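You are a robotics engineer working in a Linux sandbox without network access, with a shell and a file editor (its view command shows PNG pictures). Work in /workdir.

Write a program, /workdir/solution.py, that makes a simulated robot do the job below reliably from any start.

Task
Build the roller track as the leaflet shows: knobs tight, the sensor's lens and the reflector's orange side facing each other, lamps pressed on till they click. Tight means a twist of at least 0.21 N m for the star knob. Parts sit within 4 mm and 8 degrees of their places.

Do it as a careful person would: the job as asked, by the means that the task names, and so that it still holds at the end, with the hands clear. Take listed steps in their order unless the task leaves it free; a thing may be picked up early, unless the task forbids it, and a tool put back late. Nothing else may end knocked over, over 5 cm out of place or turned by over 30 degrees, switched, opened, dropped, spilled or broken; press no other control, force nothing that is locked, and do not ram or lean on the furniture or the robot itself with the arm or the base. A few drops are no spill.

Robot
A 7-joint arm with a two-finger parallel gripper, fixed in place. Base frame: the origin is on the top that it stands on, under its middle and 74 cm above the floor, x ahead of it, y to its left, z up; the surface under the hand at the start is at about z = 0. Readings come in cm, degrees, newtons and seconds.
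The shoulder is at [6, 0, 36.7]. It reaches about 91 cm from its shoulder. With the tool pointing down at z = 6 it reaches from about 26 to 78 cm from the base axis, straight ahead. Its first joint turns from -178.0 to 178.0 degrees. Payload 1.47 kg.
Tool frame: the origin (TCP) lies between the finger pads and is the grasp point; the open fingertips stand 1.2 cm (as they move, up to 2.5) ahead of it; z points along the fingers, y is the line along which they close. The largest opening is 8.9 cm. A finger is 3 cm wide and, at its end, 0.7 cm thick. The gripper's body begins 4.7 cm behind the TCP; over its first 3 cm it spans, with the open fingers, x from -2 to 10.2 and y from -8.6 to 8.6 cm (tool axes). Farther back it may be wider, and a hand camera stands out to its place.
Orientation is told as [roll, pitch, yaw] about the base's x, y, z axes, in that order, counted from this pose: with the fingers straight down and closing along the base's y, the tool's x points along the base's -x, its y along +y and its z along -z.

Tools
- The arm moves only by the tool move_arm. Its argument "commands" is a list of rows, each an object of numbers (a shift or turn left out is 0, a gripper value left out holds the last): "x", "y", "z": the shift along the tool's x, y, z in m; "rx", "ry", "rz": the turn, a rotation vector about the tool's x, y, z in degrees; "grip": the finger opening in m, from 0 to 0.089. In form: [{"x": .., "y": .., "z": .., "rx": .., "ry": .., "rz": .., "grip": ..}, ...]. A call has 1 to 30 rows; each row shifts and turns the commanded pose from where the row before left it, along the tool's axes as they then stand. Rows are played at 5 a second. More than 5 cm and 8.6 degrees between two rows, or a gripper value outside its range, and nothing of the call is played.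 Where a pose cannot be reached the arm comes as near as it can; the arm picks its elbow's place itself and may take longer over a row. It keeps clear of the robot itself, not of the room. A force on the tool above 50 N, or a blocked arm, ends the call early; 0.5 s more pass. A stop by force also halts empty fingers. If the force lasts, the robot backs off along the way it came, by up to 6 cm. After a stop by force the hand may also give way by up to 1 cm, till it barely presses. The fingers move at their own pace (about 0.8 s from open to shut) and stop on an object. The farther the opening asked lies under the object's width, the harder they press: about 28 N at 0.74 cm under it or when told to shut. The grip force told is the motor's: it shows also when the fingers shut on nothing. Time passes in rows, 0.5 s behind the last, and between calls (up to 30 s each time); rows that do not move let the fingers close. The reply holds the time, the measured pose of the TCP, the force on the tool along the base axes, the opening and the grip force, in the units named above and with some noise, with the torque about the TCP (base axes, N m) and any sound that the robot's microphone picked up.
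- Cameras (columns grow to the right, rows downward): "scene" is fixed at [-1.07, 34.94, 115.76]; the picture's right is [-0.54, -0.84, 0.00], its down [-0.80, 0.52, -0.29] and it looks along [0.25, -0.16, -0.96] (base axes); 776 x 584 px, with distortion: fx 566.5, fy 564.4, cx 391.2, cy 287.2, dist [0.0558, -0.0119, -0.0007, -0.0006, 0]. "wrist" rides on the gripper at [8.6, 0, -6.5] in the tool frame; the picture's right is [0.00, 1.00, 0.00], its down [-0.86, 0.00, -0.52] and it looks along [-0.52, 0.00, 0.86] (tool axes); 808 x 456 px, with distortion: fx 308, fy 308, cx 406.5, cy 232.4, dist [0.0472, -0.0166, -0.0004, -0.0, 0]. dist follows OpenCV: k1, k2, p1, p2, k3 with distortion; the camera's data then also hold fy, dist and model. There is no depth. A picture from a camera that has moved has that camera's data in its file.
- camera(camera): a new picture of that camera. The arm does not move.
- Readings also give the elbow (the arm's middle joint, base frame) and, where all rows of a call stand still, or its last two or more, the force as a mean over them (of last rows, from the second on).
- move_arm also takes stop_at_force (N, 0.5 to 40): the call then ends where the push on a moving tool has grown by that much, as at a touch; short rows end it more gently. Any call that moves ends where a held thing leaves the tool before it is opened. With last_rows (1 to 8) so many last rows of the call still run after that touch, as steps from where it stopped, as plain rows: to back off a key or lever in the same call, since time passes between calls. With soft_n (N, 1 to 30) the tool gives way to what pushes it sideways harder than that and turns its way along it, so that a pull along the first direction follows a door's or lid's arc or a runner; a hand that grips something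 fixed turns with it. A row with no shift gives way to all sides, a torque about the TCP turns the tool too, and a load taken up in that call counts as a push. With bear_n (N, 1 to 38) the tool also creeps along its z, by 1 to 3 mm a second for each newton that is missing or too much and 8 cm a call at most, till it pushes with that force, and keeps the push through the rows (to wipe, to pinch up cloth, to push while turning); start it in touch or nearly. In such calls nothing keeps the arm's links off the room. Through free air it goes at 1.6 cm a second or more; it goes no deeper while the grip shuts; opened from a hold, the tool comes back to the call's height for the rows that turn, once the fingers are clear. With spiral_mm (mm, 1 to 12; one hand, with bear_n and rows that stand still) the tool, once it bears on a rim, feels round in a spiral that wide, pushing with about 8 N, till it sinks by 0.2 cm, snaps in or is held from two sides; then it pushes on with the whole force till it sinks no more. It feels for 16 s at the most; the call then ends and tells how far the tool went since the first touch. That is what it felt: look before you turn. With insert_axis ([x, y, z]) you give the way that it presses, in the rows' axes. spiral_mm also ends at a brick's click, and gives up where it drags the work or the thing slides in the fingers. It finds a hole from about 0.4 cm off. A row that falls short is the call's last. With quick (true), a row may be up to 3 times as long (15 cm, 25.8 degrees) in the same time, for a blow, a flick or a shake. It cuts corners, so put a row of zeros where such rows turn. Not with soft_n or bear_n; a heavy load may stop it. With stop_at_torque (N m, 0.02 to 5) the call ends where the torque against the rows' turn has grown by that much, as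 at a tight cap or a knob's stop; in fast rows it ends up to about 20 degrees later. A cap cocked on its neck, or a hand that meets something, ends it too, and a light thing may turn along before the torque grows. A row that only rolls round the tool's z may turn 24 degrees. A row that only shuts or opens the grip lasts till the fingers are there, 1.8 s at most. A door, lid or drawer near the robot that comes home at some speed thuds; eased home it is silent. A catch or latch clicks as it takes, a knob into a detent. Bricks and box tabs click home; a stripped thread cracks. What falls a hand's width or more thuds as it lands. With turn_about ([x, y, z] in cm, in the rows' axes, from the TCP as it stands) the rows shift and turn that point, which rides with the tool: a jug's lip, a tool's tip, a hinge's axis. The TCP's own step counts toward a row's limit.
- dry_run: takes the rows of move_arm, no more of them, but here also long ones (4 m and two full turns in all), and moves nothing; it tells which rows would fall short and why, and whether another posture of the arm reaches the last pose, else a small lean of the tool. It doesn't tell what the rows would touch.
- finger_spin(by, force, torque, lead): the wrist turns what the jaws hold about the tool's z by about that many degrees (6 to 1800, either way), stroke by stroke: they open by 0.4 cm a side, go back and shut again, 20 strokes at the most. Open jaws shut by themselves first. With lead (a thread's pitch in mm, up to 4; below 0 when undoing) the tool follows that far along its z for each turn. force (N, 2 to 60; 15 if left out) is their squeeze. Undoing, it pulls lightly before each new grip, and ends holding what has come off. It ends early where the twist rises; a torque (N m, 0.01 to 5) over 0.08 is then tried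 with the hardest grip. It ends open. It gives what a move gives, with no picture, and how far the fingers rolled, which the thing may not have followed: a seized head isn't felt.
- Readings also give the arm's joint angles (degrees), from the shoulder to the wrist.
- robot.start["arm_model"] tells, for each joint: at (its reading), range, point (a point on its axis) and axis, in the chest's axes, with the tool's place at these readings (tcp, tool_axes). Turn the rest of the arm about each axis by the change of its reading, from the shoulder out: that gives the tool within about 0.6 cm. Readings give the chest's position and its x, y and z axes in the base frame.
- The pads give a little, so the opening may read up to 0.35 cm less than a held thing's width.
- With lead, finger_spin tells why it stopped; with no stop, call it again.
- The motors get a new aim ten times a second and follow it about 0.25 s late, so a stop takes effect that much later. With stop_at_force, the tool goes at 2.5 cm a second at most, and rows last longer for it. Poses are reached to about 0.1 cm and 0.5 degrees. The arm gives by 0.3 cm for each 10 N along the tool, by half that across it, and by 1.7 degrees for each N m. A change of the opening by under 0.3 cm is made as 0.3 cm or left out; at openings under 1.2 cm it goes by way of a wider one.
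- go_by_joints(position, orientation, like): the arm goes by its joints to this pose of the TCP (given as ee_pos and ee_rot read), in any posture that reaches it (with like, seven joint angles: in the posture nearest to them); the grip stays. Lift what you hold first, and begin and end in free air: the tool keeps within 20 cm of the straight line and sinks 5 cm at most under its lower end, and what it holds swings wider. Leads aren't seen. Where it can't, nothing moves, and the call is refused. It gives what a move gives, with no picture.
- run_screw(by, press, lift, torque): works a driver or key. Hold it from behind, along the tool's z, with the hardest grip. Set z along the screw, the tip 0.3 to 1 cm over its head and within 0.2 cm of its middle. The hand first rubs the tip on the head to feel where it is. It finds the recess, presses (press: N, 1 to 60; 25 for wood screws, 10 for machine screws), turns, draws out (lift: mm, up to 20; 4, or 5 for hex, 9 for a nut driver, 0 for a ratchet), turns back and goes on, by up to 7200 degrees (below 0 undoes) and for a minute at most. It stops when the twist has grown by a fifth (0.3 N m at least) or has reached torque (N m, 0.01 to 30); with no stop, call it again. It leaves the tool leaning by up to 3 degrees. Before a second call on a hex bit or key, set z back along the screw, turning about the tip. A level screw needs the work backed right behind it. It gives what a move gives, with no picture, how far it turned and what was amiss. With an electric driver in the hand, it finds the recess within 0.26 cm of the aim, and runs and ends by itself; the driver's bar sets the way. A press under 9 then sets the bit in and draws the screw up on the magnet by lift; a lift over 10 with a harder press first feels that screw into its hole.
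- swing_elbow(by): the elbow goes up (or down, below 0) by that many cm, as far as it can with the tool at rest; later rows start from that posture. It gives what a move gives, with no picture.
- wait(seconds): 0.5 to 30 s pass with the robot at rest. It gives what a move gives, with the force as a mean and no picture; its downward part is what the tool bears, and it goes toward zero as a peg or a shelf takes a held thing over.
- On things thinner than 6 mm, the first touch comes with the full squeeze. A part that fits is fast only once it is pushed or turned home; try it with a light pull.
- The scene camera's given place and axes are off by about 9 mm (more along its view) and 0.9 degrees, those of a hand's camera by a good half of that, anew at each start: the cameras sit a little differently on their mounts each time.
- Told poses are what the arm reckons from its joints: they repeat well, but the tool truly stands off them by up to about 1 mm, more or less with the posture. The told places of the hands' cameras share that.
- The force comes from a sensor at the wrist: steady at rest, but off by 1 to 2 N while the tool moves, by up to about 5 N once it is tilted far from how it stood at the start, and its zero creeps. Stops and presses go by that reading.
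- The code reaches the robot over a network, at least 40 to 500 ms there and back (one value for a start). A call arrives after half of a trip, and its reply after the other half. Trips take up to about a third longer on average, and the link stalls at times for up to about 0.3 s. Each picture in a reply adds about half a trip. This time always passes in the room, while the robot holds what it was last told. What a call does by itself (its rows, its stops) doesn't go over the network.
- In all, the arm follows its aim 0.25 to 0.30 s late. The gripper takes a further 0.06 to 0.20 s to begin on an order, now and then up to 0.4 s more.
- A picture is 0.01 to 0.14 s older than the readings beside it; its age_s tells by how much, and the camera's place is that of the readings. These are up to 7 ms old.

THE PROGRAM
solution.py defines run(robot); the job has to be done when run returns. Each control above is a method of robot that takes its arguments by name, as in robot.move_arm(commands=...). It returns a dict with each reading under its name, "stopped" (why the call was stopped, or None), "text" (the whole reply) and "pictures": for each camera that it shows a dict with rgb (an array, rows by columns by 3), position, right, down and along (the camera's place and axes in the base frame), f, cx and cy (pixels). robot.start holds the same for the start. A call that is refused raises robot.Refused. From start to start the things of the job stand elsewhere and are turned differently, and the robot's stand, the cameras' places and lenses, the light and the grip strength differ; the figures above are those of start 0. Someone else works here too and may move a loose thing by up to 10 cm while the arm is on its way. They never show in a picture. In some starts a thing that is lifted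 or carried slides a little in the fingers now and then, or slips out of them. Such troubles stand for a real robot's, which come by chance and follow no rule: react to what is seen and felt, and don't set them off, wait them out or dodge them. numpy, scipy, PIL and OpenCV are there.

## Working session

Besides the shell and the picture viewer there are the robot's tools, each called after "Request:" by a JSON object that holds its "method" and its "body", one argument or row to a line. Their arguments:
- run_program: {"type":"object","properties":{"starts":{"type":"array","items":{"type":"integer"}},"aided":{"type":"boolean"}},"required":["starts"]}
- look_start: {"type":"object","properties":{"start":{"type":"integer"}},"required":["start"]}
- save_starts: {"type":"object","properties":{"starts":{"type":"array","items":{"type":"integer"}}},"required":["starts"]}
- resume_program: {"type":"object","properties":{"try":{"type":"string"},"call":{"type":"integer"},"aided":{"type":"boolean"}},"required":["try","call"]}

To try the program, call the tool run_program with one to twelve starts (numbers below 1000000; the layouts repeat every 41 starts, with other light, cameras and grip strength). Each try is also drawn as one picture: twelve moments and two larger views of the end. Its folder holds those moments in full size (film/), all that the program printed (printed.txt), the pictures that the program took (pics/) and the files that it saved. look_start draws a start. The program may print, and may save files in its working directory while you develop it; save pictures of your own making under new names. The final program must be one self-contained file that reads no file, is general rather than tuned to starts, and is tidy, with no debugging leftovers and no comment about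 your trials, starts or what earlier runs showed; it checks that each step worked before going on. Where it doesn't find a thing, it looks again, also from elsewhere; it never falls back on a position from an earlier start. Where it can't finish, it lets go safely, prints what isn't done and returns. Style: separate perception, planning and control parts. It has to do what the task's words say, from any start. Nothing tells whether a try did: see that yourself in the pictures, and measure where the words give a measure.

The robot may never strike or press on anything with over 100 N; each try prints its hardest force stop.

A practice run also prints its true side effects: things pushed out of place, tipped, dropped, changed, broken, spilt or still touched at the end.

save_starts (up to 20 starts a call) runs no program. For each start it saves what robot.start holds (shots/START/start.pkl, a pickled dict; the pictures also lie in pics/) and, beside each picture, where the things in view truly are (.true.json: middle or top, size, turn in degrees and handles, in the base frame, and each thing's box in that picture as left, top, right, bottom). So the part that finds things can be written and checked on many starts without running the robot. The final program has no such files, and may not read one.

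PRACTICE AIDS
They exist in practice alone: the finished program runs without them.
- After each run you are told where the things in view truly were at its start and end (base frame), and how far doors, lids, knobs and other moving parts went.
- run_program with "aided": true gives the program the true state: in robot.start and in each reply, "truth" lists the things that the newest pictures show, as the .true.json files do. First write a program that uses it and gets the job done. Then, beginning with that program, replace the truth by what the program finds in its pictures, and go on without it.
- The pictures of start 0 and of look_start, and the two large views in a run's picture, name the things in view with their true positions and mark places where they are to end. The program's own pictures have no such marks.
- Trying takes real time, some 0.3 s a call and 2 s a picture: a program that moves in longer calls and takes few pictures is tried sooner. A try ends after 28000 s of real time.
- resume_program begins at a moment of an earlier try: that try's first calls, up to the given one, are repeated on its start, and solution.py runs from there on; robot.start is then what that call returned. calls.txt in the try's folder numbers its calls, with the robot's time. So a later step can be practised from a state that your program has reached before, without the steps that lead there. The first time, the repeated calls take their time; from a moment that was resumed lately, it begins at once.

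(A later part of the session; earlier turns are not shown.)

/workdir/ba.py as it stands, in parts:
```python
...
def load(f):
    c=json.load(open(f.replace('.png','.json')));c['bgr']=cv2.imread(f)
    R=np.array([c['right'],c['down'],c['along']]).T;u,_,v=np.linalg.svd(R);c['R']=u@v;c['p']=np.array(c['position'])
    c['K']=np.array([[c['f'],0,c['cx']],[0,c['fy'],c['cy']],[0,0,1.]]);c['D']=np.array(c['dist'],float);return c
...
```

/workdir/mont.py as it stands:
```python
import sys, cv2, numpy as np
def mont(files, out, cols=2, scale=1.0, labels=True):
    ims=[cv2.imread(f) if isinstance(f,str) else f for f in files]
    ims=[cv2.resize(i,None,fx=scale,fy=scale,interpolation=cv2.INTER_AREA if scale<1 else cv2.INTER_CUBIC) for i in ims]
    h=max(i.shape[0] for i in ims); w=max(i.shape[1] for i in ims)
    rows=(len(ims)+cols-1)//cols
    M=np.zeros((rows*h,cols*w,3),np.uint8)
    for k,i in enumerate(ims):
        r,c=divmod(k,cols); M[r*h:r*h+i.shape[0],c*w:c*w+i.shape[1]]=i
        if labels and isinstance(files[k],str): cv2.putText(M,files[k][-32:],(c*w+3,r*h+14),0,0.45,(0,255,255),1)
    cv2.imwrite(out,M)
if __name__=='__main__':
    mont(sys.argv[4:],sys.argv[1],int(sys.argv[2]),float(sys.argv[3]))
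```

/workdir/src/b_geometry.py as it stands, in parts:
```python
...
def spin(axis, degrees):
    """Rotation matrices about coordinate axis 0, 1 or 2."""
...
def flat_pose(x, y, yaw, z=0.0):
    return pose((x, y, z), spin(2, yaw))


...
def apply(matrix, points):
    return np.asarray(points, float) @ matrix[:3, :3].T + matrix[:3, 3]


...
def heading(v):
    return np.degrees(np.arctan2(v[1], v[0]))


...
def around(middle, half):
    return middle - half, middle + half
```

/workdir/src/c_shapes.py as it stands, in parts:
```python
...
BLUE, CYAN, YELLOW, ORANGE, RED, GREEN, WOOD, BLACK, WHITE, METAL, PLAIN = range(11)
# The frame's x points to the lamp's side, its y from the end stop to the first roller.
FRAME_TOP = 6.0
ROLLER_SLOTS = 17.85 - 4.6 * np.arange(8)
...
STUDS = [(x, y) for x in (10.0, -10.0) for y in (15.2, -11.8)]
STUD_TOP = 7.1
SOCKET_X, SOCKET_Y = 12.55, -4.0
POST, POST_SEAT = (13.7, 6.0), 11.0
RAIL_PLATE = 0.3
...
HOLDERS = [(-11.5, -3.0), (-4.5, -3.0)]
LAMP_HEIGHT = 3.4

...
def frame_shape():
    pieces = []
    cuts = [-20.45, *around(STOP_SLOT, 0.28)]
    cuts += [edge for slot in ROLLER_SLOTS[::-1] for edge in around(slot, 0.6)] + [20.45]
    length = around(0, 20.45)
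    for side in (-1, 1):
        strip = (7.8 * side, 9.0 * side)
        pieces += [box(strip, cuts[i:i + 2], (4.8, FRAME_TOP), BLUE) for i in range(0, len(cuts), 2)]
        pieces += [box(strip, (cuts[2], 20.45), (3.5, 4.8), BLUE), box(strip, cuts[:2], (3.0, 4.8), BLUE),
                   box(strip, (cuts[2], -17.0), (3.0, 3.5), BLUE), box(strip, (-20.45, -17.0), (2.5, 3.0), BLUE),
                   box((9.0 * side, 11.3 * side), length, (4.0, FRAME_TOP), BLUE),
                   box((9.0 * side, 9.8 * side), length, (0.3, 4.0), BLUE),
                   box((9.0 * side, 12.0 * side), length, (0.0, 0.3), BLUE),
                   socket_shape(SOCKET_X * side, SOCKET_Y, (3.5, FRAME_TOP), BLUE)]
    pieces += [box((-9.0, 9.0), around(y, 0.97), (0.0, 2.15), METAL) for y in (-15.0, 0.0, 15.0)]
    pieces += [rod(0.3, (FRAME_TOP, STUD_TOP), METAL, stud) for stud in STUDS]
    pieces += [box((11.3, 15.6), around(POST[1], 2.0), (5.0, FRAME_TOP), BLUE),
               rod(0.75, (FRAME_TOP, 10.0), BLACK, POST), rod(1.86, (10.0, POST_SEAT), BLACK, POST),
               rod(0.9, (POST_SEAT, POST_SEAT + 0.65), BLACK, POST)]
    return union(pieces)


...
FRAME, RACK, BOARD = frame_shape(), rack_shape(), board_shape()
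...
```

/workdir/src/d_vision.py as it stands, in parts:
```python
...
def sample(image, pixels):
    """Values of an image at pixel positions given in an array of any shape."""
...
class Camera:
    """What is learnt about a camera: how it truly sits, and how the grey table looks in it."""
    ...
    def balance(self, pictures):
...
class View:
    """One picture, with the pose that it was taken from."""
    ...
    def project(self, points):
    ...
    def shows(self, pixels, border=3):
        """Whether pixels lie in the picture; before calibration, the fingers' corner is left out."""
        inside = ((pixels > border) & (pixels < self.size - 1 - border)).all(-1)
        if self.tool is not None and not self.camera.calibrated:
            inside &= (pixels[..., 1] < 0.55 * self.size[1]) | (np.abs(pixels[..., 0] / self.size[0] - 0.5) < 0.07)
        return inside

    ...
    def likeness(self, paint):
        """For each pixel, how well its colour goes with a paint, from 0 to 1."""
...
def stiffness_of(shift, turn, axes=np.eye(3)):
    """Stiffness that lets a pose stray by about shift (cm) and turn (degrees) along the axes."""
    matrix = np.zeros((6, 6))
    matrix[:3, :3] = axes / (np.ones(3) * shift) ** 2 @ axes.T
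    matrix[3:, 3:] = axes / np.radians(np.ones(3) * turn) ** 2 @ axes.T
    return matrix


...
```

```bash
cd /workdir && cat src/d_vision.py src/f_kinematics.py src/k_arm.py dev.py xp.py
```

```text
# ======================================================================================
# Perception: pictures, colours and the fitting of shapes to edges
# ======================================================================================

# Paint: hue (degrees), its tolerance, least and greatest saturation.
COLOURS = {BLUE: (221, 16, 0.30, 2), CYAN: (202, 10, 0.40, 2), YELLOW: (45, 9, 0.56, 2),
           ORANGE: (22, 9, 0.66, 2), RED: (1, 12, 0.48, 2), GREEN: (133, 22, 0.48, 2), WOOD: (32, 9, 0.26, 0.66)}


def ramp(value, zero, one):
    return np.clip((value - zero) / (one - zero), 0, 1)


def sample(image, pixels):
    """Values of an image at pixel positions given in an array of any shape."""
    flat = pixels.reshape(-1, 2).astype(np.float32)
    rows = -(-len(flat) // 1024)
    grid = np.resize(flat, (rows, 1024, 2))
    values = cv2.remap(image, grid, None, cv2.INTER_LINEAR, borderMode=cv2.BORDER_REPLICATE)
    return values.reshape(rows * 1024, -1)[:len(flat)].reshape(pixels.shape[:-1] + image.shape[2:])


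class Camera:
    """What is learnt about a camera: how it truly sits, and how the grey table looks in it."""

    def __init__(self):
        self.mount = np.eye(4)
        self.grey = None
        self.calibrated = False

    def balance(self, pictures):
        pixels = np.concatenate([cv2.blur(rgb, (5, 5))[::4, ::4].reshape(-1, 3) for rgb in pictures]) + 1.0
        pixels = pixels[pixels.mean(1) > 0.6 * np.median(pixels)]
        tint = np.log(pixels / pixels.mean(1, keepdims=True))
        centre = np.zeros(3)
        for reach in (0.25, 0.12, 0.06, 0.04):
            close = np.linalg.norm(tint - centre, axis=1) < reach
            centre = np.median(tint[close], axis=0)
        self.grey = np.median(pixels[close], axis=0)


class View:
    """One picture, with the pose that it was taken from."""

    def __init__(self, picture, camera, tool=None, opening=None):
        self.rgb, self.camera, self.tool, self.opening = np.ascontiguousarray(picture['rgb']), camera, tool, opening
        axes = Rotation.from_matrix(np.array([picture['right'], picture['down'], picture['along']]).T)
        self.told = pose(picture['position'], axes.as_matrix())
        self.slack = np.zeros(6)
        self.focal = np.array([picture['f'], picture.get('fy', picture['f'])])
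        self.middle = np.array([picture['cx'], picture['cy']])
        self.bend = np.array(picture.get('dist', np.zeros(5)), float)
        self.size = np.array(self.rgb.shape[1::-1])
        self.maps = {}
        self.update()

    def update(self):
        self.pose = nudged(self.told @ self.camera.mount, self.slack)
        self.eye = self.pose[:3, 3]

    def project(self, points):
        local = (points - self.eye) @ self.pose[:3, :3]
        depth = np.maximum(local[..., 2], 1e-3)
        x, y = local[..., 0] / depth, local[..., 1] / depth
        square = np.minimum(x * x + y * y, 2.8)
        k1, k2, p1, p2, k3 = self.bend
        scale = 1 + square * (k1 + square * (k2 + square * k3))
        skew = np.where(square < 2.8, 1.0, 0.0)
        return self.middle + self.focal * np.stack([x * scale + skew * (2 * p1 * x * y + p2 * (square + 2 * x * x)),
                                                    y * scale + skew * (2 * p2 * x * y + p1 * (square + 2 * y * y))], -1)

    def rays(self, pixels):
        matrix = np.array([[self.focal[0], 0, self.middle[0]], [0, self.focal[1], self.middle[1]], [0, 0, 1]])
        flat = cv2.undistortPoints(np.array(pixels, float).reshape(-1, 1, 2), matrix, self.bend).reshape(-1, 2)
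        return unit(np.c_[flat, np.ones(len(flat))]) @ self.pose[:3, :3].T

    def shows(self, pixels, border=3):
        """Whether pixels lie in the picture; before calibration, the fingers' corner is left out."""
        inside = ((pixels > border) & (pixels < self.size - 1 - border)).all(-1)
        if self.tool is not None and not self.camera.calibrated:
            inside &= (pixels[..., 1] < 0.55 * self.size[1]) | (np.abs(pixels[..., 0] / self.size[0] - 0.5) < 0.07)
        return inside

    def fingers(self, grow=0.12):
        if self.tool is None or not self.camera.calibrated:
            return FRAME[:0]
        return finger_shapes(self.opening, grow).at(nudged(self.tool, np.r_[self.slack[:3], 0, 0, 0]))

    def image(self):
        """The picture, slightly smoothed, in units of the table's grey."""
        if 'image' not in self.maps:
            self.maps['image'] = cv2.GaussianBlur((self.rgb / self.camera.grey).astype(np.float32), (0, 0), 0.7)
        return self.maps['image']

    def likeness(self, paint):
        """For each pixel, how well its colour goes with a paint, from 0 to 1."""
        if 'hsv' not in self.maps:
            self.maps['hsv'] = cv2.cvtColor(self.image(), cv2.COLOR_RGB2HSV)
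        if paint not in self.maps:
            hue, saturation, value = cv2.split(self.maps['hsv'])
            saturation = saturation * value / (value + 0.04)
            if paint in COLOURS:
                middle, spread, low, high = COLOURS[paint]
                like = (ramp(np.abs(wrapped(hue - middle)), spread + 3, spread - 3)
                        * ramp(saturation, low - 0.07, low + 0.07) * ramp(saturation, high + 0.07, high - 0.07)
                        * ramp(value, 0.08, 0.18))
            elif paint == BLACK:
                like = ramp(value, 0.62, 0.38) * ramp(saturation * value, 0.17, 0.09)
            elif paint == WHITE:
                like = ramp(saturation, 0.36, 0.2) * ramp(value, 0.3, 0.5)
            else:
                like = np.ones_like(value)
            self.maps[paint] = like.astype(np.float32)
        return self.maps[paint]

    def forget(self):
        self.maps = {}


class Contour:
    """The edges of a solid that a view should show, and where the picture has them."""

    def __init__(self, solid, view, others=None, gap=4.0, fingers=None):
        self.view = view
        scale = np.linalg.norm(solid.centre - view.eye, axis=1).mean() / view.focal[0]
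        points, tangents = solid.outline(view.eye, gap * scale)
        keep = view.shows(view.project(points))
        points, tangents = points[keep], tangents[keep]
        rays = unit(points - view.eye)
        depth = np.linalg.norm(points - view.eye, axis=1)
        across = np.cross(rays, tangents)
        fingers = view.fingers() if fingers is None else fingers
        scene = union([solid, fingers] + ([] if others is None else [others]))
        keep = (solid.cast(view.eye, rays)[0] > depth - 0.06) & (np.linalg.norm(across, axis=1) > 0.25)
        keep &= scene[len(solid):].cast(view.eye, rays)[0] > depth - 0.5
        points, tangents, rays, depth, across = (a[keep] for a in (points, tangents, rays, depth, unit(across)))
        sides = []
        for sign in (-1, 1):
            beside = unit(rays + sign * across * 1.6 / view.focal[0])
            far, piece, normal = scene.cast(view.eye, beside)
            hit = view.eye + beside * np.minimum(far, 1e3)[:, None]
            sides.append((piece, normal, hit, np.where(piece < 0, PLAIN, scene.paint[piece])))
        (piece_a, normal_a, hit_a, paint_a), (piece_b, normal_b, hit_b, paint_b) = sides
        own = np.stack([(piece >= 0) & (piece < len(solid)) for piece in (piece_a, piece_b)], 1)
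        on_finger = np.stack([(piece >= len(solid)) & (piece < len(solid) + len(fingers))
                              for piece in (piece_a, piece_b)], 1).any(1)
        crease = ((normal_a * normal_b).sum(1) < 0.8) | (np.abs(((hit_a - hit_b) * normal_a).sum(1)) > 0.25)
        border = (paint_a != paint_b) | ~own.all(1)
        keep = own.any(1) & (border | crease) & ~(on_finger & (paint_a == paint_b))
        self.points, self.border, self.own = points[keep], border[keep], own[keep]
        self.paints = np.stack([paint_a, paint_b], 1)[keep]
        self.pixels = view.project(self.points)
        self.along = unit(view.project(self.points + 0.01 * tangents[keep]) - self.pixels)
        self.normal = self.along[:, ::-1] * (1, -1)
        toward = view.project(self.points + 0.01 * across[keep]) - self.pixels
        self.normal *= np.sign((self.normal * toward).sum(1))[:, None]
        self.slope = np.stack([((view.project(self.points + 0.01 * axis) - self.pixels) * self.normal).sum(1) * 100
                               for axis in np.eye(3)], 1)

    def search(self, reach):
        """Offsets (pixels, along the normals) of the best edges within reach, and their quality."""
        if not len(self.points):
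            return np.zeros(0), np.zeros(0)
        steps = np.arange(-np.ceil(reach) - 3, np.ceil(reach) + 4)
        line = self.pixels[:, None] + steps[:, None] * self.normal[:, None]
        colour = np.mean([sample(self.view.image(), line + aside * self.along[:, None])
                          for aside in (-1.5, 0, 1.5)], 0)
        change = colour[:, 2:] - colour[:, :-2]
        light = change.mean(2, keepdims=True)
        size = np.sqrt(light[..., 0] ** 2 + 1.5 * ((change - light) ** 2).sum(2))
        before, here, after = size[:, 1:-3], size[:, 2:-2], size[:, 3:-1]
        strength = here / (colour[:, 3:-3].mean(2) + 0.15)
        quality = np.where((here >= before) & (here > after), ramp(strength, 0.04, 0.2) + 0.3 * np.minimum(strength, 1), 0)
        for paint in np.unique(self.paints):
            if paint < METAL:
                rows = (self.paints == paint).any(1)
                like = sample(self.view.likeness(paint), line[rows])
                for side, seen in enumerate((like[:, 1:-5], like[:, 5:-1])):
                    expected = (self.paints[rows, side] == paint)[:, None]
                    mine = self.own[rows, side][:, None]
                    quality[rows] *= np.where(expected, np.where(mine, 0.1 + 0.9 * seen, 0.6 + 0.4 * seen),
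                                              1 - (0.4 if paint in (BLACK, WHITE) else 0.75) * seen)
        best = (quality * np.exp(-(steps[3:-3] / reach) ** 2)).argmax(1)
        pick = np.arange(len(best)), best
        fine = 0.5 * (before[pick] - after[pick]) / (before[pick] - 2 * here[pick] + after[pick] - 1e-6)
        return steps[3:-3][best] + np.clip(fine, -0.5, 0.5), np.minimum(quality[pick], 1)

    def rows(self, origin):
        """How the edges move along their normals when the solid is nudged about origin."""
        return np.c_[self.slope, np.cross(self.points - origin, self.slope)]


def robust_step(rows, offsets, weights, scale, stiffness, pull):
    """The step that best explains the offsets, held to pull by the stiffness matrix."""
    step = np.zeros(rows.shape[1])
    for widen in (2.0, 1.3, 1.0, 1.0):
        weight = weights / (1 + ((offsets - rows @ step) / (scale * widen)) ** 2) ** 2 / (4 * scale) ** 2
        normal = rows.T @ (rows * weight[:, None]) + stiffness
        step = np.linalg.solve(normal, rows.T @ (weight * offsets) + stiffness @ pull)
    return step, normal


def stiffness_of(shift, turn, axes=np.eye(3)):
    """Stiffness that lets a pose stray by about shift (cm) and turn (degrees) along the axes."""
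    matrix = np.zeros((6, 6))
    matrix[:3, :3] = axes / (np.ones(3) * shift) ** 2 @ axes.T
    matrix[3:, 3:] = axes / np.radians(np.ones(3) * turn) ** 2 @ axes.T
    return matrix


def fit(shape, start, views, others, stiffness, reaches=(10, 6, 4, 2.5, 2), gap=4.0, pivot=None, anchor=None):
    """Moves a shape from start onto its edges; gives the pose and the share of its border found."""
    middle = pose(shape.centre.mean(0) if pivot is None else pivot)
    here, anchor = start @ middle, (start if anchor is None else anchor) @ middle
    shape = shape.at(inverse(middle))
    found = 0.0
    for reach in reaches:
        contours = [Contour(shape.at(here), view, others, gap) for view in views]
        rows = np.concatenate([contour.rows(here[:3, 3]) for contour in contours])
        if len(rows) < 8:
            return start, 0.0
        border = np.concatenate([contour.border for contour in contours])
        offsets, quality = map(np.concatenate, zip(*(contour.search(reach) for contour in contours)))
        step, _ = robust_step(rows, offsets, quality * np.where(border, 1, 0.4), max(0.6, reach / 3), stiffness,
                              difference(here, anchor))
        here = nudged(here, step)
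        found = (border * ramp(quality, 0.05, 0.4) * ramp(np.abs(offsets - rows @ step), 1.8, 0.8)).sum() / (border.sum() + 4)
    return here @ inverse(middle), found


def calibrate(frame, views, camera, reaches=(22, 16, 11, 8, 5, 4, 3, 2, 2)):
    """Finds the frame's pose and the camera's true seat together, from views of the frame."""
    count = len(views)
    stiffness = np.zeros((12 + 6 * count,) * 2)
    stiffness[:6, :6] = stiffness_of((5, 5, 0.05), (0.03, 0.03, 10))
    stiffness[6:12, 6:12] = stiffness_of(0.6, 1.0)
    for reach in reaches:
        rows, offsets, weights = [], [], []
        for i, view in enumerate(views):
            contour = Contour(FRAME.at(frame), view, gap=5.0)
            offset, quality = contour.search(reach)
            block = np.zeros((len(offset), len(stiffness)))
            own = -contour.rows(view.eye)
            block[:, :6] = contour.rows(frame[:3, 3])
            block[:, 6:12] = np.c_[own[:, :3] @ view.told[:3, :3], own[:, 3:] @ view.told[:3, :3]]
            block[:, 12 + 6 * i:18 + 6 * i] = own
            stiffness[12 + 6 * i:18 + 6 * i, 12 + 6 * i:18 + 6 * i] = stiffness_of(0.05, 0.06)
            rows.append(block)
            offsets.append(offset)
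            weights.append(quality * np.where(contour.border, 1, 0.3 if reach < 6 else 0))
        rows, offsets, weights = map(np.concatenate, (rows, offsets, weights))
        level = flat_pose(*frame[:2, 3], heading(frame[:3, 0]))
        pull = np.concatenate([difference(frame, level), difference(camera.mount, np.eye(4))]
                              + [-view.slack for view in views])
        step, _ = robust_step(rows, offsets, weights, max(0.5, reach / 3), stiffness, pull)
        frame, camera.mount = nudged(frame, step[:6]), nudged(camera.mount, step[6:12])
        camera.calibrated = camera.calibrated or reach < 5
        for i, view in enumerate(views):
            view.slack = view.slack + step[12 + 6 * i:18 + 6 * i]
            view.update()
    return frame, (weights * (np.abs(offsets - rows @ step) < 1)).sum() / (weights.sum() + 1e-6)


# ======================================================================================
# Planning: the arm's postures
# ======================================================================================

SHOULDER = np.array([6.0, 0.0, 36.7])
UPPER_ARM, FOREARM, HAND = np.array([[5.25, 0, 29.3], [-7.75, 0, 34.25], [-7.6, 0, 24.68]])
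JOINT_RANGE = np.array([[-175, 175], [-116, 118], [-175, 175], [-3, 181], [-175, 175], [-95, 178], [-175, 175]])
FLANGE = np.diag([-1.0, -1.0, 1.0])
DOWN = np.diag([-1.0, 1.0, -1.0])


def limbs(joints):
    """Elbow, wrist, TCP, and the axes of the forearm and of the tool, for joint angles."""
    q = np.moveaxis(joints, -1, 0)
    upper = spin(2, q[0]) @ spin(1, q[1]) @ spin(2, q[2])
    fore = upper @ spin(1, q[3])
    hand = fore @ spin(2, q[4]) @ spin(1, q[5])
    elbow = SHOULDER + upper @ UPPER_ARM
    wrist = elbow + fore @ FOREARM
    return elbow, wrist, wrist + hand @ HAND, fore, hand @ spin(2, q[6]) @ FLANGE


def tool_at(joints):
    _, _, tcp, _, axes = limbs(joints)
    return pose(tcp, axes)


def postures(tool):
    """All joint angles that reach a pose, in steps of the last joint."""
    last = np.arange(-174.0, 175.0, 2.0)
    hand = tool[:3, :3] @ FLANGE @ spin(2, -last)
    span = tool[:3, 3] - hand @ HAND - SHOULDER
    line = unit(span)
    upper_length, fore_length = np.linalg.norm(UPPER_ARM), np.linalg.norm(FOREARM)
    cosine = ((span ** 2).sum(1) - upper_length ** 2 - fore_length ** 2) / (2 * upper_length * fore_length)
    bend = np.degrees(np.arccos(np.clip(cosine, -1, 1)) + np.arctan2(*UPPER_ARM[::2]) - np.arctan2(*FOREARM[::2]))
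    flat = UPPER_ARM + spin(1, bend) @ FOREARM
    lean = np.degrees(np.arctan2(flat[:, 0], flat[:, 2]))
    along = (line * hand[:, :, 1]).sum(1)
    across = hand[:, :, 1] - along[:, None] * line
    share = -along / (np.tan(np.radians(bend - lean)) * np.linalg.norm(across, axis=1) + 1e-9)
    valid = (np.abs(cosine) < 0.985) & (np.abs(share) <= 1)
    last, hand, line, bend, lean, across, share = (a[valid] for a in (last, hand, line, bend, lean, unit(across), share))
    found = []
    for side in (1, -1):
        out = share[:, None] * across + side * np.sqrt(1 - share ** 2)[:, None] * np.cross(line, across)
        upper = np.stack([out, np.cross(line, out), line], 2) @ spin(1, -lean)
        wrist = np.swapaxes(upper @ spin(1, bend), 1, 2) @ hand
        for flip in (1, -1):
            angles = np.degrees([np.arctan2(flip * upper[:, 1, 2], flip * upper[:, 0, 2]),
                                 flip * np.arccos(np.clip(upper[:, 2, 2], -1, 1)),
                                 np.arctan2(flip * upper[:, 2, 1], -flip * upper[:, 2, 0]),
                                 np.arctan2(-wrist[:, 0, 1], wrist[:, 1, 1]),
                                 np.arctan2(-wrist[:, 2, 0], wrist[:, 2, 2])])
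            found.append(np.c_[angles[:3].T, bend, angles[3:].T, last])
    found = np.concatenate(found)
    return found[((found > JOINT_RANGE[:, 0] + 3) & (found < JOINT_RANGE[:, 1] - 3)).all(1)]


def strain(joints):
    """How awkward postures are: elbow swung aside, limbs twisted, joints near their limits."""
    elbow, wrist = limbs(joints)[:2]
    line = unit(wrist - SHOULDER)
    aside = unit(np.cross(Z, line))
    swing = np.degrees(np.arctan2(((elbow - SHOULDER) * aside).sum(-1),
                                  ((elbow - SHOULDER) * np.cross(line, aside)).sum(-1)))
    room = np.minimum(joints - JOINT_RANGE[:, 0], JOINT_RANGE[:, 1] - joints)
    return ((swing / 25) ** 2 + (np.clip(25 - room, 0, None) ** 2).sum(-1) / 200
            + (joints[..., 2] / 90) ** 2 + (joints[..., 4] / 110) ** 2)


def posture(tool, near=None):
    """The easiest posture for a pose (close to near, if given) and its strain; None if there is none."""
    options = postures(tool)
    if not len(options):
        return None, np.inf
    effort = strain(options)
    best = np.argmin(effort + (0 if near is None else ((options - near) ** 2).sum(1) / 90 ** 2))
    return options[best], effort[best]


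def pointing(yaw, tilt=0.0, roll=0.0):
    """Tool axes with the camera on the side of yaw; tilt swings the fingers toward that side."""
    return spin(2, yaw + 180) @ spin(1, tilt) @ spin(0, roll) @ DOWN


# ======================================================================================
# Control: the arm, its fingers and its camera
# ======================================================================================

WIDE = 8.9


class Setback(Exception):
    """A step did not go as planned; the job looks again and goes on from what it sees."""


class Arm:
    def __init__(self, robot):
        self.robot = robot
        self.camera = Camera()
        self.take(robot.start)
        self.seat = inverse(self.tool) @ View(self.picture(), self.camera).told

    def take(self, reply, aim=None):
        """Keeps a reply's readings. Rows count from the commanded pose, which aim keeps track of."""
        self.reply = reply
        self.tool = pose(reply['ee_pos'], Rotation.from_euler('xyz', reply['ee_rot'], degrees=True).as_matrix() @ DOWN)
        self.joints = np.array(reply['joint angles'], float)
        self.force = np.array(reply['wrist_force'], float)
        self.opening = reply['width']
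        self.stopped = reply['stopped']
        far, turn = (np.inf, np.inf) if aim is None or self.stopped else apart(aim, self.tool)
        self.aim = nudged(aim, 0.2 * difference(aim, self.tool)) if far < 0.3 and turn < 1.2 else self.tool

    def rows(self, poses):
        rows = []
        for before, after in zip([self.aim] + poses, poses):
            step = inverse(before) @ after
            values = np.r_[step[:3, 3] / 100, Rotation.from_matrix(step[:3, :3]).as_rotvec(degrees=True)]
            rows.append(dict(zip(('x', 'y', 'z', 'rx', 'ry', 'rz'), values.tolist())))
        return rows

    def follow(self, path, pace=4.5, **options):
        """Moves straight from pose to pose, pace cm a row at most; tells whether it arrived."""
        poses = []
        for before, after in zip([self.aim] + path, path):
            poses += between(before, after, pace, 8.0)
        for first in range(0, len(poses), 30):
            batch = poses[first:first + 30]
            far, turn = apart(self.aim, batch[0])
            if far > 4.95 or turn > 8.5:
                return False
            self.take(self.robot.move_arm(commands=self.rows(batch), **options), batch[-1])
            if self.stopped:
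                return False
        far, turn = apart(self.tool, path[-1])
        return far < 0.5 and turn < 2.5

    def jump(self, tool, joints):
        """Goes by the joints to a pose; tells whether it arrived."""
        angles = Rotation.from_matrix(tool[:3, :3] @ DOWN).as_euler('xyz', degrees=True)
        try:
            self.take(self.robot.go_by_joints(position=tool[:3, 3].tolist(), orientation=angles.tolist(),
                                              like=joints.tolist()), tool)
        except self.robot.Refused as refusal:
            self.refusal = str(refusal)
            return False
        return not self.stopped and apart(self.tool, tool)[0] < 1.0

    def grip(self, opening):
        self.take(self.robot.move_arm(commands=[{'grip': float(np.clip(opening, 0, WIDE)) / 100}]), self.aim)

    def picture(self):
        return self.robot.camera(camera='wrist')['pictures']['wrist']

    def look(self):
        view = View(self.picture(), self.camera, opening=self.opening)
        view.tool = view.told @ inverse(self.seat)
        return view

    def aiming(self, target, distance, axes):
        """The tool's pose with these axes whose camera has target straight ahead."""
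        return pose(target - axes @ (self.seat[:3, 3] + self.seat[:3, 2] * distance), axes)
"""dev helpers: from dev import * gives all of src"""
import glob as _g, pickle, json, sys, os, time
for _f in sorted(_g.glob('/workdir/src/*.py')):
    exec(compile(open(_f).read(),_f,'exec'),globals())
from mont import mont
np.set_printoptions(precision=2,suppress=True,linewidth=170)
def loadpic(f):
    c=json.load(open(f.replace('.png','.json')));c['rgb']=cv2.imread(f)[:,:,::-1];return c
def draw(view,solids,im=None,s=1,gain=1.6,blockers=None,col=(0,255,0),sp=2.0):
    if im is None:
        im=cv2.convertScaleAbs(np.ascontiguousarray(view.rgb[:,:,::-1]),alpha=gain); im=cv2.resize(im,None,fx=s,fy=s,interpolation=cv2.INTER_CUBIC)
    for so in solids:
        c=Contour(so,view,blockers,sp)
        for u in c.pixels:
            x,y=int(round((u[0]+.5)*s-.5)),int(round((u[1]+.5)*s-.5))
            im[max(y,0):y+1+(s>1),max(x,0):x+1+(s>1)]=col
    return im
def cropat(view,im,P,s,r):
    u=view.project(np.array(P,float))*s;M=np.array([[1,0,r-round(u[0])],[0,1,r-round(u[1])]],float)
    return cv2.warpAffine(im,M,(2*r,2*r))
from dev import *
F0=flat_pose(32.53,13.98,0)
class XP:
    def __init__(s,robot): s.a=Arm(robot);s.r=robot;s.t=time.time()
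    def log(s,tag,T=None):
        a=s.a;e='' if T is None else difference(T,a.tool)*[1,1,1,57,57,57]
        snd=[l for l in a.reply['text'].split('\n') if not re.match(r'(t:|ee_|wrist_force|moment|width|gripper_force|joint|elbow|chest)',l)]
        print(tag,e,'F',a.force,'M',a.reply['moment'],'w',a.opening,a.reply['gripper_force'],' | '.join(snd)[:260].replace('the commanded pose','cp').replace('the force on the tool changed by as much as was asked','FORCE'),'t',a.reply['t'])
    def up(s,z=36):
        T=s.a.tool.copy();T[2,3]=z
        while posture(T)[0] is None and T[2,3]>0: T[2,3]-=2
        s.a.follow([T])
    def over(s,T,z=36):
        s.up(z);H=T.copy();H[2,3]=z
        while posture(H)[0] is None and H[2,3]>0: H[2,3]-=2
        q,e=posture(H);ok=s.a.jump(H,q)
        if not ok: print('jump failed',q,e,s.a.joints,getattr(s.a,'refusal',''))
    def pick(s,T,w,back=6,shut=0):
        P=T@pose((0,0,-back));s.over(P);s.a.grip(w);s.a.follow([P]);s.a.look();s.a.follow([T],pace=1.5,stop_at_force=10);s.a.grip(shut);s.log('shut',T)
        s.a.follow([shifted(T,(0,0,4))],pace=1);s.a.look()
    def lower(s,T,above=2,extra=.15,force=7):
        P=shifted(T,(0,0,above));s.over(P);assert s.a.follow([P]),s.a.reply['text'];s.a.look()
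        s.a.follow([shifted(T,(0,0,-extra))],pace=.15,stop_at_force=force);s.log('down',T)
    def free(s,w,back=6):
        s.a.grip(w);s.a.follow([s.a.tool@pose((0,0,-back))],pace=2);s.a.look()
    def call(s,tag,T,name,**kw):
        s.a.take(getattr(s.r,name)(**kw));s.log(tag,T)
    def truth(s,name):
        t=s.r.camera(camera='wrist').get('truth',[])
        t=t['things'] if isinstance(t,dict) else t
        print('  truth',[(x['centre'],x['yaw'],x['tilt']) for x in t if name in x['name']][:4])
```

View /workdir/start0/pics/000_scene.png

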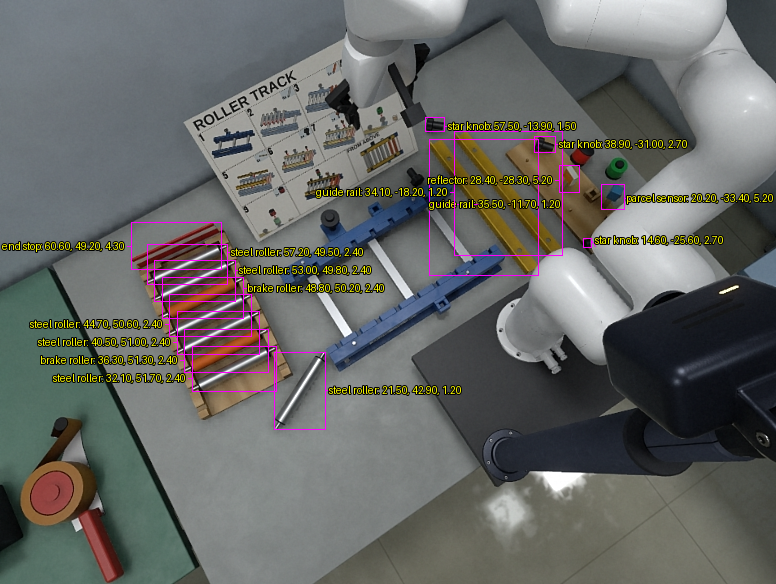

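```bash
cd /workdir && cat solution.py; cat mont.py; ls runs; cat shots/0/pics/*scene*.true.json | head -c 1500; python3 - <<'E'
import pickle
s=pickle.load(open('/workdir/shots/0/start.pkl','rb'))
print(s.keys()); print(s['arm_model']); print(s['text'])
E
```

```text
import sys
sys.path.insert(0,'/workdir')
from xp import *
def run(robot):
    x=XP(robot);a=x.a
    def via(T,z):
        H=T.copy();H[2,3]=z;a.jump(H,posture(H)[0]);print('via',a.joints)
    P=flat_pose(60.6,49.2,-5,4.3);T=pose(apply(P,(0,-4,3.8)),pointing(-95,-12));x.pick(T,2.5);G=inverse(P)@T
    T=F0@flat_pose(0,STOP_SLOT,90,3.2+3.5)@G;x.lower(T,above=4,extra=.4)
    if a.tool[2,3]>T[2,3]+1:
        x.call('spiral',T,'move_arm',commands=[{}]*2,bear_n=6,spiral_mm=3,insert_axis=list(T[2,:3]*-1))
    x.free(2.5);x.truth('stop')
    G=pose((2.1,4.5,3.3),pointing(90,20))
    x.pick(flat_pose(35.5,-11.7-.5,90)@inverse(np.eye(4))@G,2.0)
    T=F0@flat_pose(-10,1.7,0,6.2)@G;x.lower(T,above=2,extra=.3)
    x.free(2.0);x.truth('rail')
    # sensor, reflector
    for name,P,w,S,tilt in (('sensor',flat_pose(20.22,-33.43,-151,1.2),3.4,F0@flat_pose(-12.55,-4,0,3.9),-22),('reflector',flat_pose(28.42,-28.3,84,1.2),4.6,F0@flat_pose(12.55,-4,180,3.9),0)):
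        G=pose((0,0,7.6),pointing(0,tilt));x.pick(P@G,w);x.lower(S@G,above=3.3,extra=.5)
        if a.tool[2,3]>(S@G)[2,3]+1.5:
            x.call('spiral',S@G,'move_arm',commands=[{}]*2,bear_n=6,spiral_mm=3,insert_axis=list((S@G)[2,:3]*-1))
        x.free(w);x.truth(name)
    for P,z in ((flat_pose(25.9,-41.19,-50),11.2),(pose((32.65,-36.08,.68),spin(0,20.5)@spin(2,-90)),14.6)):
        G=pose((0,0,3.5),pointing(0));x.pick(P@G,5.2)
        T=F0@flat_pose(13.7,6,90,z)@G;x.lower(T,above=2,extra=0,force=8)
        x.call('press',T,'move_arm',commands=[{}]*2,bear_n=25,spiral_mm=3);x.call('wait',T,'wait',seconds=.5)
        T=a.tool.copy();a.follow([shifted(T,(0,0,.9))],pace=.1,stop_at_force=7);x.log('pull',T);a.follow([T]);x.free(5.5);x.truth('lamp')
    # knob from the board -> peg -> near stud
    def K(c,h): return pose(c,spin(2,h)@spin(1,90))@pose((0,0,-1.95))
    head=lambda P: apply(P,(0,0,3.25))
    P=K((57.5,-13.9,1.5),47)
    T=pose(head(P)+(0,0,1.6),pointing(47+180));x.pick(T,4.2);G=inverse(P)@T
    P=K((52,-30,1.5),150);x.lower(P@G);x.free(4.5)
    R=pointing(-30,50);T=pose(head(P)-R@(-.7,0,1.6),R);x.pick(T,4.2);G=inverse(P)@T
    S=pose((48,-26,0))
    S=min((S@turned(2,k) for k in range(0,360,2)),key=lambda S:apart(pose(rotation=(S@G)[:3,:3]),pose(rotation=pointing(-30,-40)))[1])
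    x.lower(S@G,above=2,extra=0.1);x.free(4.5);x.truth('knob')
    T=pose(S[:3,3]+(0,0,2.6+2.3),pointing(0));x.pick(T,4.5);G=inverse(pose(S[:3,3]))@T
    T=F0@pose((-10,-11.8,7.3))@G
    x.up(30);H=shifted(T,(0,0,8));q=posture(T)[0];print(q,a.jump(H,posture(H,q)[0]),a.joints,getattr(a,'refusal',''))
    a.follow([shifted(T,(0,0,1))]);a.look();a.follow([shifted(T,(0,0,-.4))],pace=.15,stop_at_force=7);x.log('down',T);print(a.joints,a.reply.get("joints allow a turn about the tool's z of"))
    x.call('spin',T,'finger_spin',by=400,force=20,torque=0.3,lead=1.25);x.truth('knob');print(a.joints)
    x.free(5)
import sys, cv2, numpy as np
def mont(files, out, cols=2, scale=1.0, labels=True):
    ims=[cv2.imread(f) if isinstance(f,str) else f for f in files]
    ims=[cv2.resize(i,None,fx=scale,fy=scale,interpolation=cv2.INTER_AREA if scale<1 else cv2.INTER_CUBIC) for i in ims]
    h=max(i.shape[0] for i in ims); w=max(i.shape[1] for i in ims)
    rows=(len(ims)+cols-1)//cols
    M=np.zeros((rows*h,cols*w,3),np.uint8)
    for k,i in enumerate(ims):
        r,c=divmod(k,cols); M[r*h:r*h+i.shape[0],c*w:c*w+i.shape[1]]=i
        if labels and isinstance(files[k],str): cv2.putText(M,files[k][-32:],(c*w+3,r*h+14),0,0.45,(0,255,255),1)
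    cv2.imwrite(out,M)
if __name__=='__main__':
    mont(sys.argv[4:],sys.argv[1],int(sys.argv[2]),float(sys.argv[3]))
002_start1
004_start0
005_start0
006_start0
007_start0
008_start12
008_start19
008_start22
008_start4
008_start5
008_start6
009_start0
010_start0
011_start0
012_start0
013_start0
014_start0
015_start0
{"time_s": 0.0, "things": [{"name": "steel roller", "centre": [21.5, 42.9, 1.2], "size": [2.5, 17.6, 2.5], "yaw": 27.0, "tilt": 70, "foot_top_z": [-0.4, 2.8], "box": [274, 352, 325, 429]}, {"name": "steel roller", "centre": [32.1, 51.7, 2.4], "size": [2.5, 17.6, 2.5], "yaw": -5.0, "tilt": 0, "foot_top_z": [1.1, 3.6], "box": [192, 346, 276, 391]}, {"name": "steel roller", "centre": [40.5, 51.0, 2.4], "size": [2.5, 17.6, 2.5], "yaw": -5.0, "tilt": 0, "foot_top_z": [1.1, 3.6], "box": [177, 311, 259, 354]}, {"name": "steel roller", "centre": [44.7, 50.6, 2.4], "size": [2.5, 17.6, 2.5], "yaw": -5.0, "tilt": 0, "foot_top_z": [1.1, 3.6], "box": [169, 294, 251, 336]}, {"name": "steel roller", "centre": [53.0, 49.8, 2.4], "size": [2.5, 17.6, 2.5], "yaw": -5.0, "tilt": 0, "foot_top_z": [1.1, 3.6], "box": [154, 260, 235, 301]}, {"name": "steel roller", "centre": [57.2, 49.5, 2.4], "size": [2.5, 17.6, 2.5], "yaw": -5.0, "tilt": 0, "foot_top_z": [1.1, 3.6], "box": [147, 244, 227, 284]}, {"name": "brake roller", "centre": [36.3, 51.3, 2.4], "size": [2.5, 17.6, 2.5], "yaw": -5.0, "tilt": 0, "foot_top_z": [1.1, 3.6], "box": [184, 329, 268, 372]}, {"name": "brake roller", "centre": [48.8, 50.2, 2.4], "size": [2.5, 17.6, 2.5], "yaw": -5.0, "tilt": 0, "foot_top_z": [1.1, 3.6], "box": [162, 277, 243, 318]}, {"name": "end stop", "centre": [60.6, 49.2, 4.3], "size": [0.4, 17.6, 7.0], "yaw": -5.0, "tilt": 0, "foot_top_z": [0.8, 7.8], "box": [131, 222, 221, 269]}, {"name": "guide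 rail", "centre": [3dict_keys(['stopped', 'text', 't', 'ee_pos', 'ee_rot', 'wrist_force', 'moment', 'width', 'gripper_force', 'joint angles', 'elbow', 'chest position', 'chest axes', 'pictures', 'arm_model'])
{'at': [92.61, -41.89, -60.53, 118.0, -35.67, 86.39, -137.93], 'range': [[-175.0, 175.0], [-116.0, 118.0], [-175.0, 175.0], [-3.0, 181.0], [-175.0, 175.0], [-95.0, 178.0], [-175.0, 175.0]], 'point': [[6.0, 0.0, 0.0], [6.0, 0.0, 0.0], [6.89, -19.54, 21.81], [11.37, -17.42, 23.54], [39.99, 2.48, 27.79], [39.99, 2.48, 27.79], [45.65, 7.61, 18.12]], 'axis': [[0.0, 0.0, 1.0], [-0.999, -0.0455, 0.0], [0.0304, -0.667, 0.7444], [-0.5209, 0.6251, 0.5814], [0.739, 0.6711, -0.0594], [-0.6723, 0.7402, -0.0009], [0.0032, 0.0017, -1.0]], 'slides': [False, False, False, False, False, False, False], 'tcp': [45.7, 7.63, 3.14], 'tool_axes': [[-1.0, -0.003, -0.0033], [-0.0031, 1.0, 0.0017], [0.0032, 0.0017, -1.0]]}
t: 0.0
ee_pos: [45.69, 7.65, 39.84]
ee_rot: [0.1, -0.2, 0.2]
wrist_force: [0.0, 0.0, 0.0]
moment: [0.0, 0.0, 0.0]
width: 8.88
gripper_force: 0.0
joint angles: [92.6, -41.9, -60.5, 118.0, -35.7, 86.4, -137.9]
elbow: [11.42, -17.38, 60.21]
chest position: [-0.01, 0.01, 36.7]
chest axes: [[1.0, 0.0004, 0.0], [-0.0004, 1.0, 0.0], [0.0, 0.0, 1.0]]
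```

```bash
cd /workdir && python3 - <<'E'
import re
s=open('src/c_shapes.py').read()
s=s.replace('FRAME_TOP = 6.0','FRAME_TOP = 6.2').replace('STUD_TOP = 7.1','STUD_TOP = 7.3').replace('(13.7, 6.0), 11.0','(13.7, 6.0), 11.2').replace('LAMP_HEIGHT = 3.4','LAMP_HEIGHT = 3.5')
s=s.replace('(4.8, FRAME_TOP)','(5.0, FRAME_TOP)').replace('(3.5, 4.8)','(3.7, 5.0)').replace('(3.0, 4.8)','(3.0, 5.0)').replace('(3.0, 3.5), BLUE','(3.0, 3.7), BLUE')
s=s.replace('(4.0, FRAME_TOP)','(4.2, FRAME_TOP)').replace('(0.3, 4.0), BLUE','(0.3, 4.2), BLUE').replace('(3.5, FRAME_TOP)','(3.7, FRAME_TOP)')
s=s.replace('around(POST[1], 2.0), (5.0, FRAME_TOP)','around(POST[1], 2.0), (5.2, FRAME_TOP)').replace('(FRAME_TOP, 10.0)','(FRAME_TOP, 10.2)').replace('(10.0, POST_SEAT)','(10.2, POST_SEAT)')
open('src/c_shapes.py','w').write(s)
E
cat > v/fr.py <<'E'
from dev import *
def coarse(view):
    xs=np.arange(-10,80,.5);ys=np.arange(-50,70,.5)
    P=np.stack(np.meshgrid(xs,ys,[5.5],indexing='ij'),-1)[:,:,0]
    u=view.project(P);m=sample(view.likeness(BLUE),u)*view.shows(u)
    best=[]
    for yaw in range(-90,90,3):
        g=np.stack(np.meshgrid(np.arange(-26,26.1,.5),np.arange(-26,26.1,.5),indexing='ij'),-1)@spin(2,yaw)[:2,:2]
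        k=((abs(abs(g[...,0])-9.6)<1.8)&(abs(g[...,1])<20.5)).astype(np.float32)
        k-=.4*((abs(abs(g[...,0])-9.6)<5)&(abs(g[...,1])<24)&(k==0))
        r=cv2.filter2D(m.astype(np.float32),-1,k,borderType=cv2.BORDER_CONSTANT);i,j=np.unravel_index(r.argmax(),r.shape)
        best.append((r[i,j],xs[i],ys[j],yaw))
    return max(best)
out={}
for n in range(30):
    s=pickle.load(open(f'shots/{n}/start.pkl','rb'));c=Camera();p=s['pictures']['scene'];c.balance([p['rgb']]);v=View(p,c)
    b=coarse(v);F,f=fit(FRAME,flat_pose(*b[1:]),[v],None,stiffness_of((5,5,.05),(.05,.05,10)),reaches=(10,6,4,2))
    st=apply(F,[(x,y,0) for x,y in STUDS])
    print(n,np.round(b,1),F[:2,3],round(heading(F[:3,0]),1),round(f,2),'stud dist from shoulder',np.hypot(st[:,0]-6,st[:,1]),st[3,:2]);out[n]=F
pickle.dump(out,open('v/frames.pkl','wb'))
E
PYTHONPATH=. python3 v/fr.py
```

```text
Traceback (most recent call last):
  File "/workdir/v/fr.py", line 1, in <module>
    from dev import *
  File "/workdir/dev.py", line 4, in <module>
    exec(compile(open(_f).read(),_f,'exec'),globals())
    ~~~~^^^^^^^^^^^^^^^^^^^^^^^^^^^^^^^^^^^^^^^^^^^^^^
  File "/workdir/src/a_head.py", line 10, in <module>
    import cv2
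ModuleNotFoundError: No module named 'cv2'
```

```bash
cd /workdir && echo $PYTHONPATH; PYTHONPATH=$PYTHONPATH:. python3 v/fr.py; cat > py <<'E'
#!/bin/bash
cd /workdir; PYTHONPATH=$PYTHONPATH:/workdir OMP_NUM_THREADS=1 OPENBLAS_NUM_THREADS=1 exec python3 "$@"
E
chmod +x py
```

```text
0 [881.4  31.   14.    0. ] [31.21 13.85] -0.2 0.93 stud dist from shoulder [45.66 35.22 32.84 15.31] [21.17  2.08]
1 [873.7  33.5   9.5   3. ] [33.84  9.35] 0.1 0.87 stud dist from shoulder [45.09 37.95 30.31 18.04] [23.87 -2.47]
2 [545.1  31.5   9.5   0. ] [31.57  9.62] -0.8 0.48 stud dist from shoulder [43.47 35.49 29.52 15.55] [21.42 -2.04]
3 [401.3  32.5  -8.   -3. ] [32.94 -8.53] -1.1 0.3 stud dist from shoulder [37.79 42.06 18.55 26.18] [ 22.72 -20.14]
4 [323.5  27.  -18.5 -45. ] [ 26.53 -18.78] -45.3 0.22 stud dist from shoulder [41.27 39.2  24.32 20.62] [ 11.11 -19.98]
5 [835.6  32.   14.   -3. ] [32.59 14.66] -0.1 0.81 stud dist from shoulder [47.24 36.68 34.19 16.82] [22.57  2.87]
6 [420.7  31.5  15.    0. ] [32.   14.49] 0.1 0.38 stud dist from shoulder [46.66 36.13 33.69 16.25] [22.03  2.67]
7 [865.3  33.    5.    3. ] [33.13  5.95] 0.5 0.74 stud dist from shoulder [42.67 37.67 27.08 18.22] [23.23 -5.93]
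8 [861.6  31.5  22.   -3. ] [32.14 21.13] -0.6 0.86 stud dist from shoulder [51.28 37.19 39.91 18.59] [22.02  9.43]
9 [512.4  32.   11.   -3. ] [31.8  11.27] -0.8 0.56 stud dist from shoulder [44.6  35.64 31.04 15.64] [21.64 -0.4 ]
10 [510.5  32.   11.5  -3. ] [31.7  11.56] 0.0 0.48 stud dist from shoulder [44.61 35.71 31.02 15.71] [21.71 -0.24]
11 [803.3  30.5   8.5   3. ] [31.42  8.63] 0.0 0.87 stud dist from shoulder [42.69 35.57 28.38 15.76] [21.43 -3.18]
12 [712.6  33.    8.    3. ] [33.46  8.98] 0.8 0.58 stud dist from shoulder [44.48 37.72 29.58 17.87] [23.63 -2.96]
13 [836.1  34.5  10.   -3. ] [34.97  9.39] -0.4 0.88 stud dist from shoulder [46.13 38.97 31.18 19.03] [24.89 -2.34]
14 [703.3  30.5   9.   -3. ] [31.45  8.44] 0.2 0.58 stud dist from shoulder [42.58 35.66 28.17 15.87] [21.5  -3.41]
15 [886.9  33.5  17.5   0. ] [33.88 17.64] 0.0 0.78 stud dist from shoulder [50.13 38.33 37.39 18.81] [23.88  5.84]
16 [848.6  31.5   3.5  -3. ] [32.45  3.38] -0.4 0.37 stud dist from shoulder [40.98 37.34 24.94 18.36] [22.36 -8.35]
17 [881.8  32.   12.5   3. ] [32.76 12.29] 0.3 0.82 stud dist from shoulder [45.87 36.83 32.1  16.83] [22.83  0.43]
18 [863.6  32.    9.   -3. ] [32.56  9.21] -0.3 0.85 stud dist from shoulder [43.99 36.61 29.57 16.71] [22.51 -2.55]
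19 [786.9  31.5  10.    3. ] [32.12 10.07] 0.3 0.82 stud dist from shoulder [44.05 36.22 29.9  16.28] [22.18 -1.78]
20 [887.7  33.    2.    3. ] [33.75  1.74] 0.5 0.85 stud dist from shoulder [41.29 39.15 24.38 20.54] [ 23.86 -10.15]
21 [866.  30.  15.  -3.] [30.6  14.63] -0.1 0.9 stud dist from shoulder [45.7  34.69 33.24 14.85] [20.58  2.85]
22 [709.3  33.    4.   -3. ] [33.45  3.33] -0.3 0.8 stud dist from shoulder [41.83 38.34 25.55 19.32] [23.39 -8.42]
23 [592.6  33.    1.5   0. ] [33.48  1.78] -0.5 0.33 stud dist from shoulder [41.23 38.72 24.52 20.02] [23.38 -9.93]
24 [737.5  33.   10.    3. ] [33.34  9.97] 0.5 0.76 stud dist from shoulder [44.97 37.48 30.43 17.54] [23.44 -1.91]
25 [764.5  31.5  13.5   3. ] [32.55 12.59] -0.3 0.88 stud dist from shoulder [45.95 36.5  32.43 16.51] [22.49  0.84]
26 [728.5  37.   17.    3. ] [37.86 16.54] 0.5 0.82 stud dist from shoulder [52.48 42.24 38.39 22.45] [27.96  4.65]
27 [371.2  33.    9.   -3. ] [33.38  9.41] -0.6 0.42 stud dist from shoulder [44.83 37.34 30.31 17.41] [23.26 -2.28]
28 [832.5  32.    8.    3. ] [32.73  7.99] 1.4 0.56 stud dist from shoulder [43.26 37.18 28.19 17.49] [23.01 -4.05]
29 [878.4  33.5  19.    3. ] [34.06 19.15] 0.7 0.9 stud dist from shoulder [51.21 38.92 38.62 19.58] [24.2   7.23]
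```

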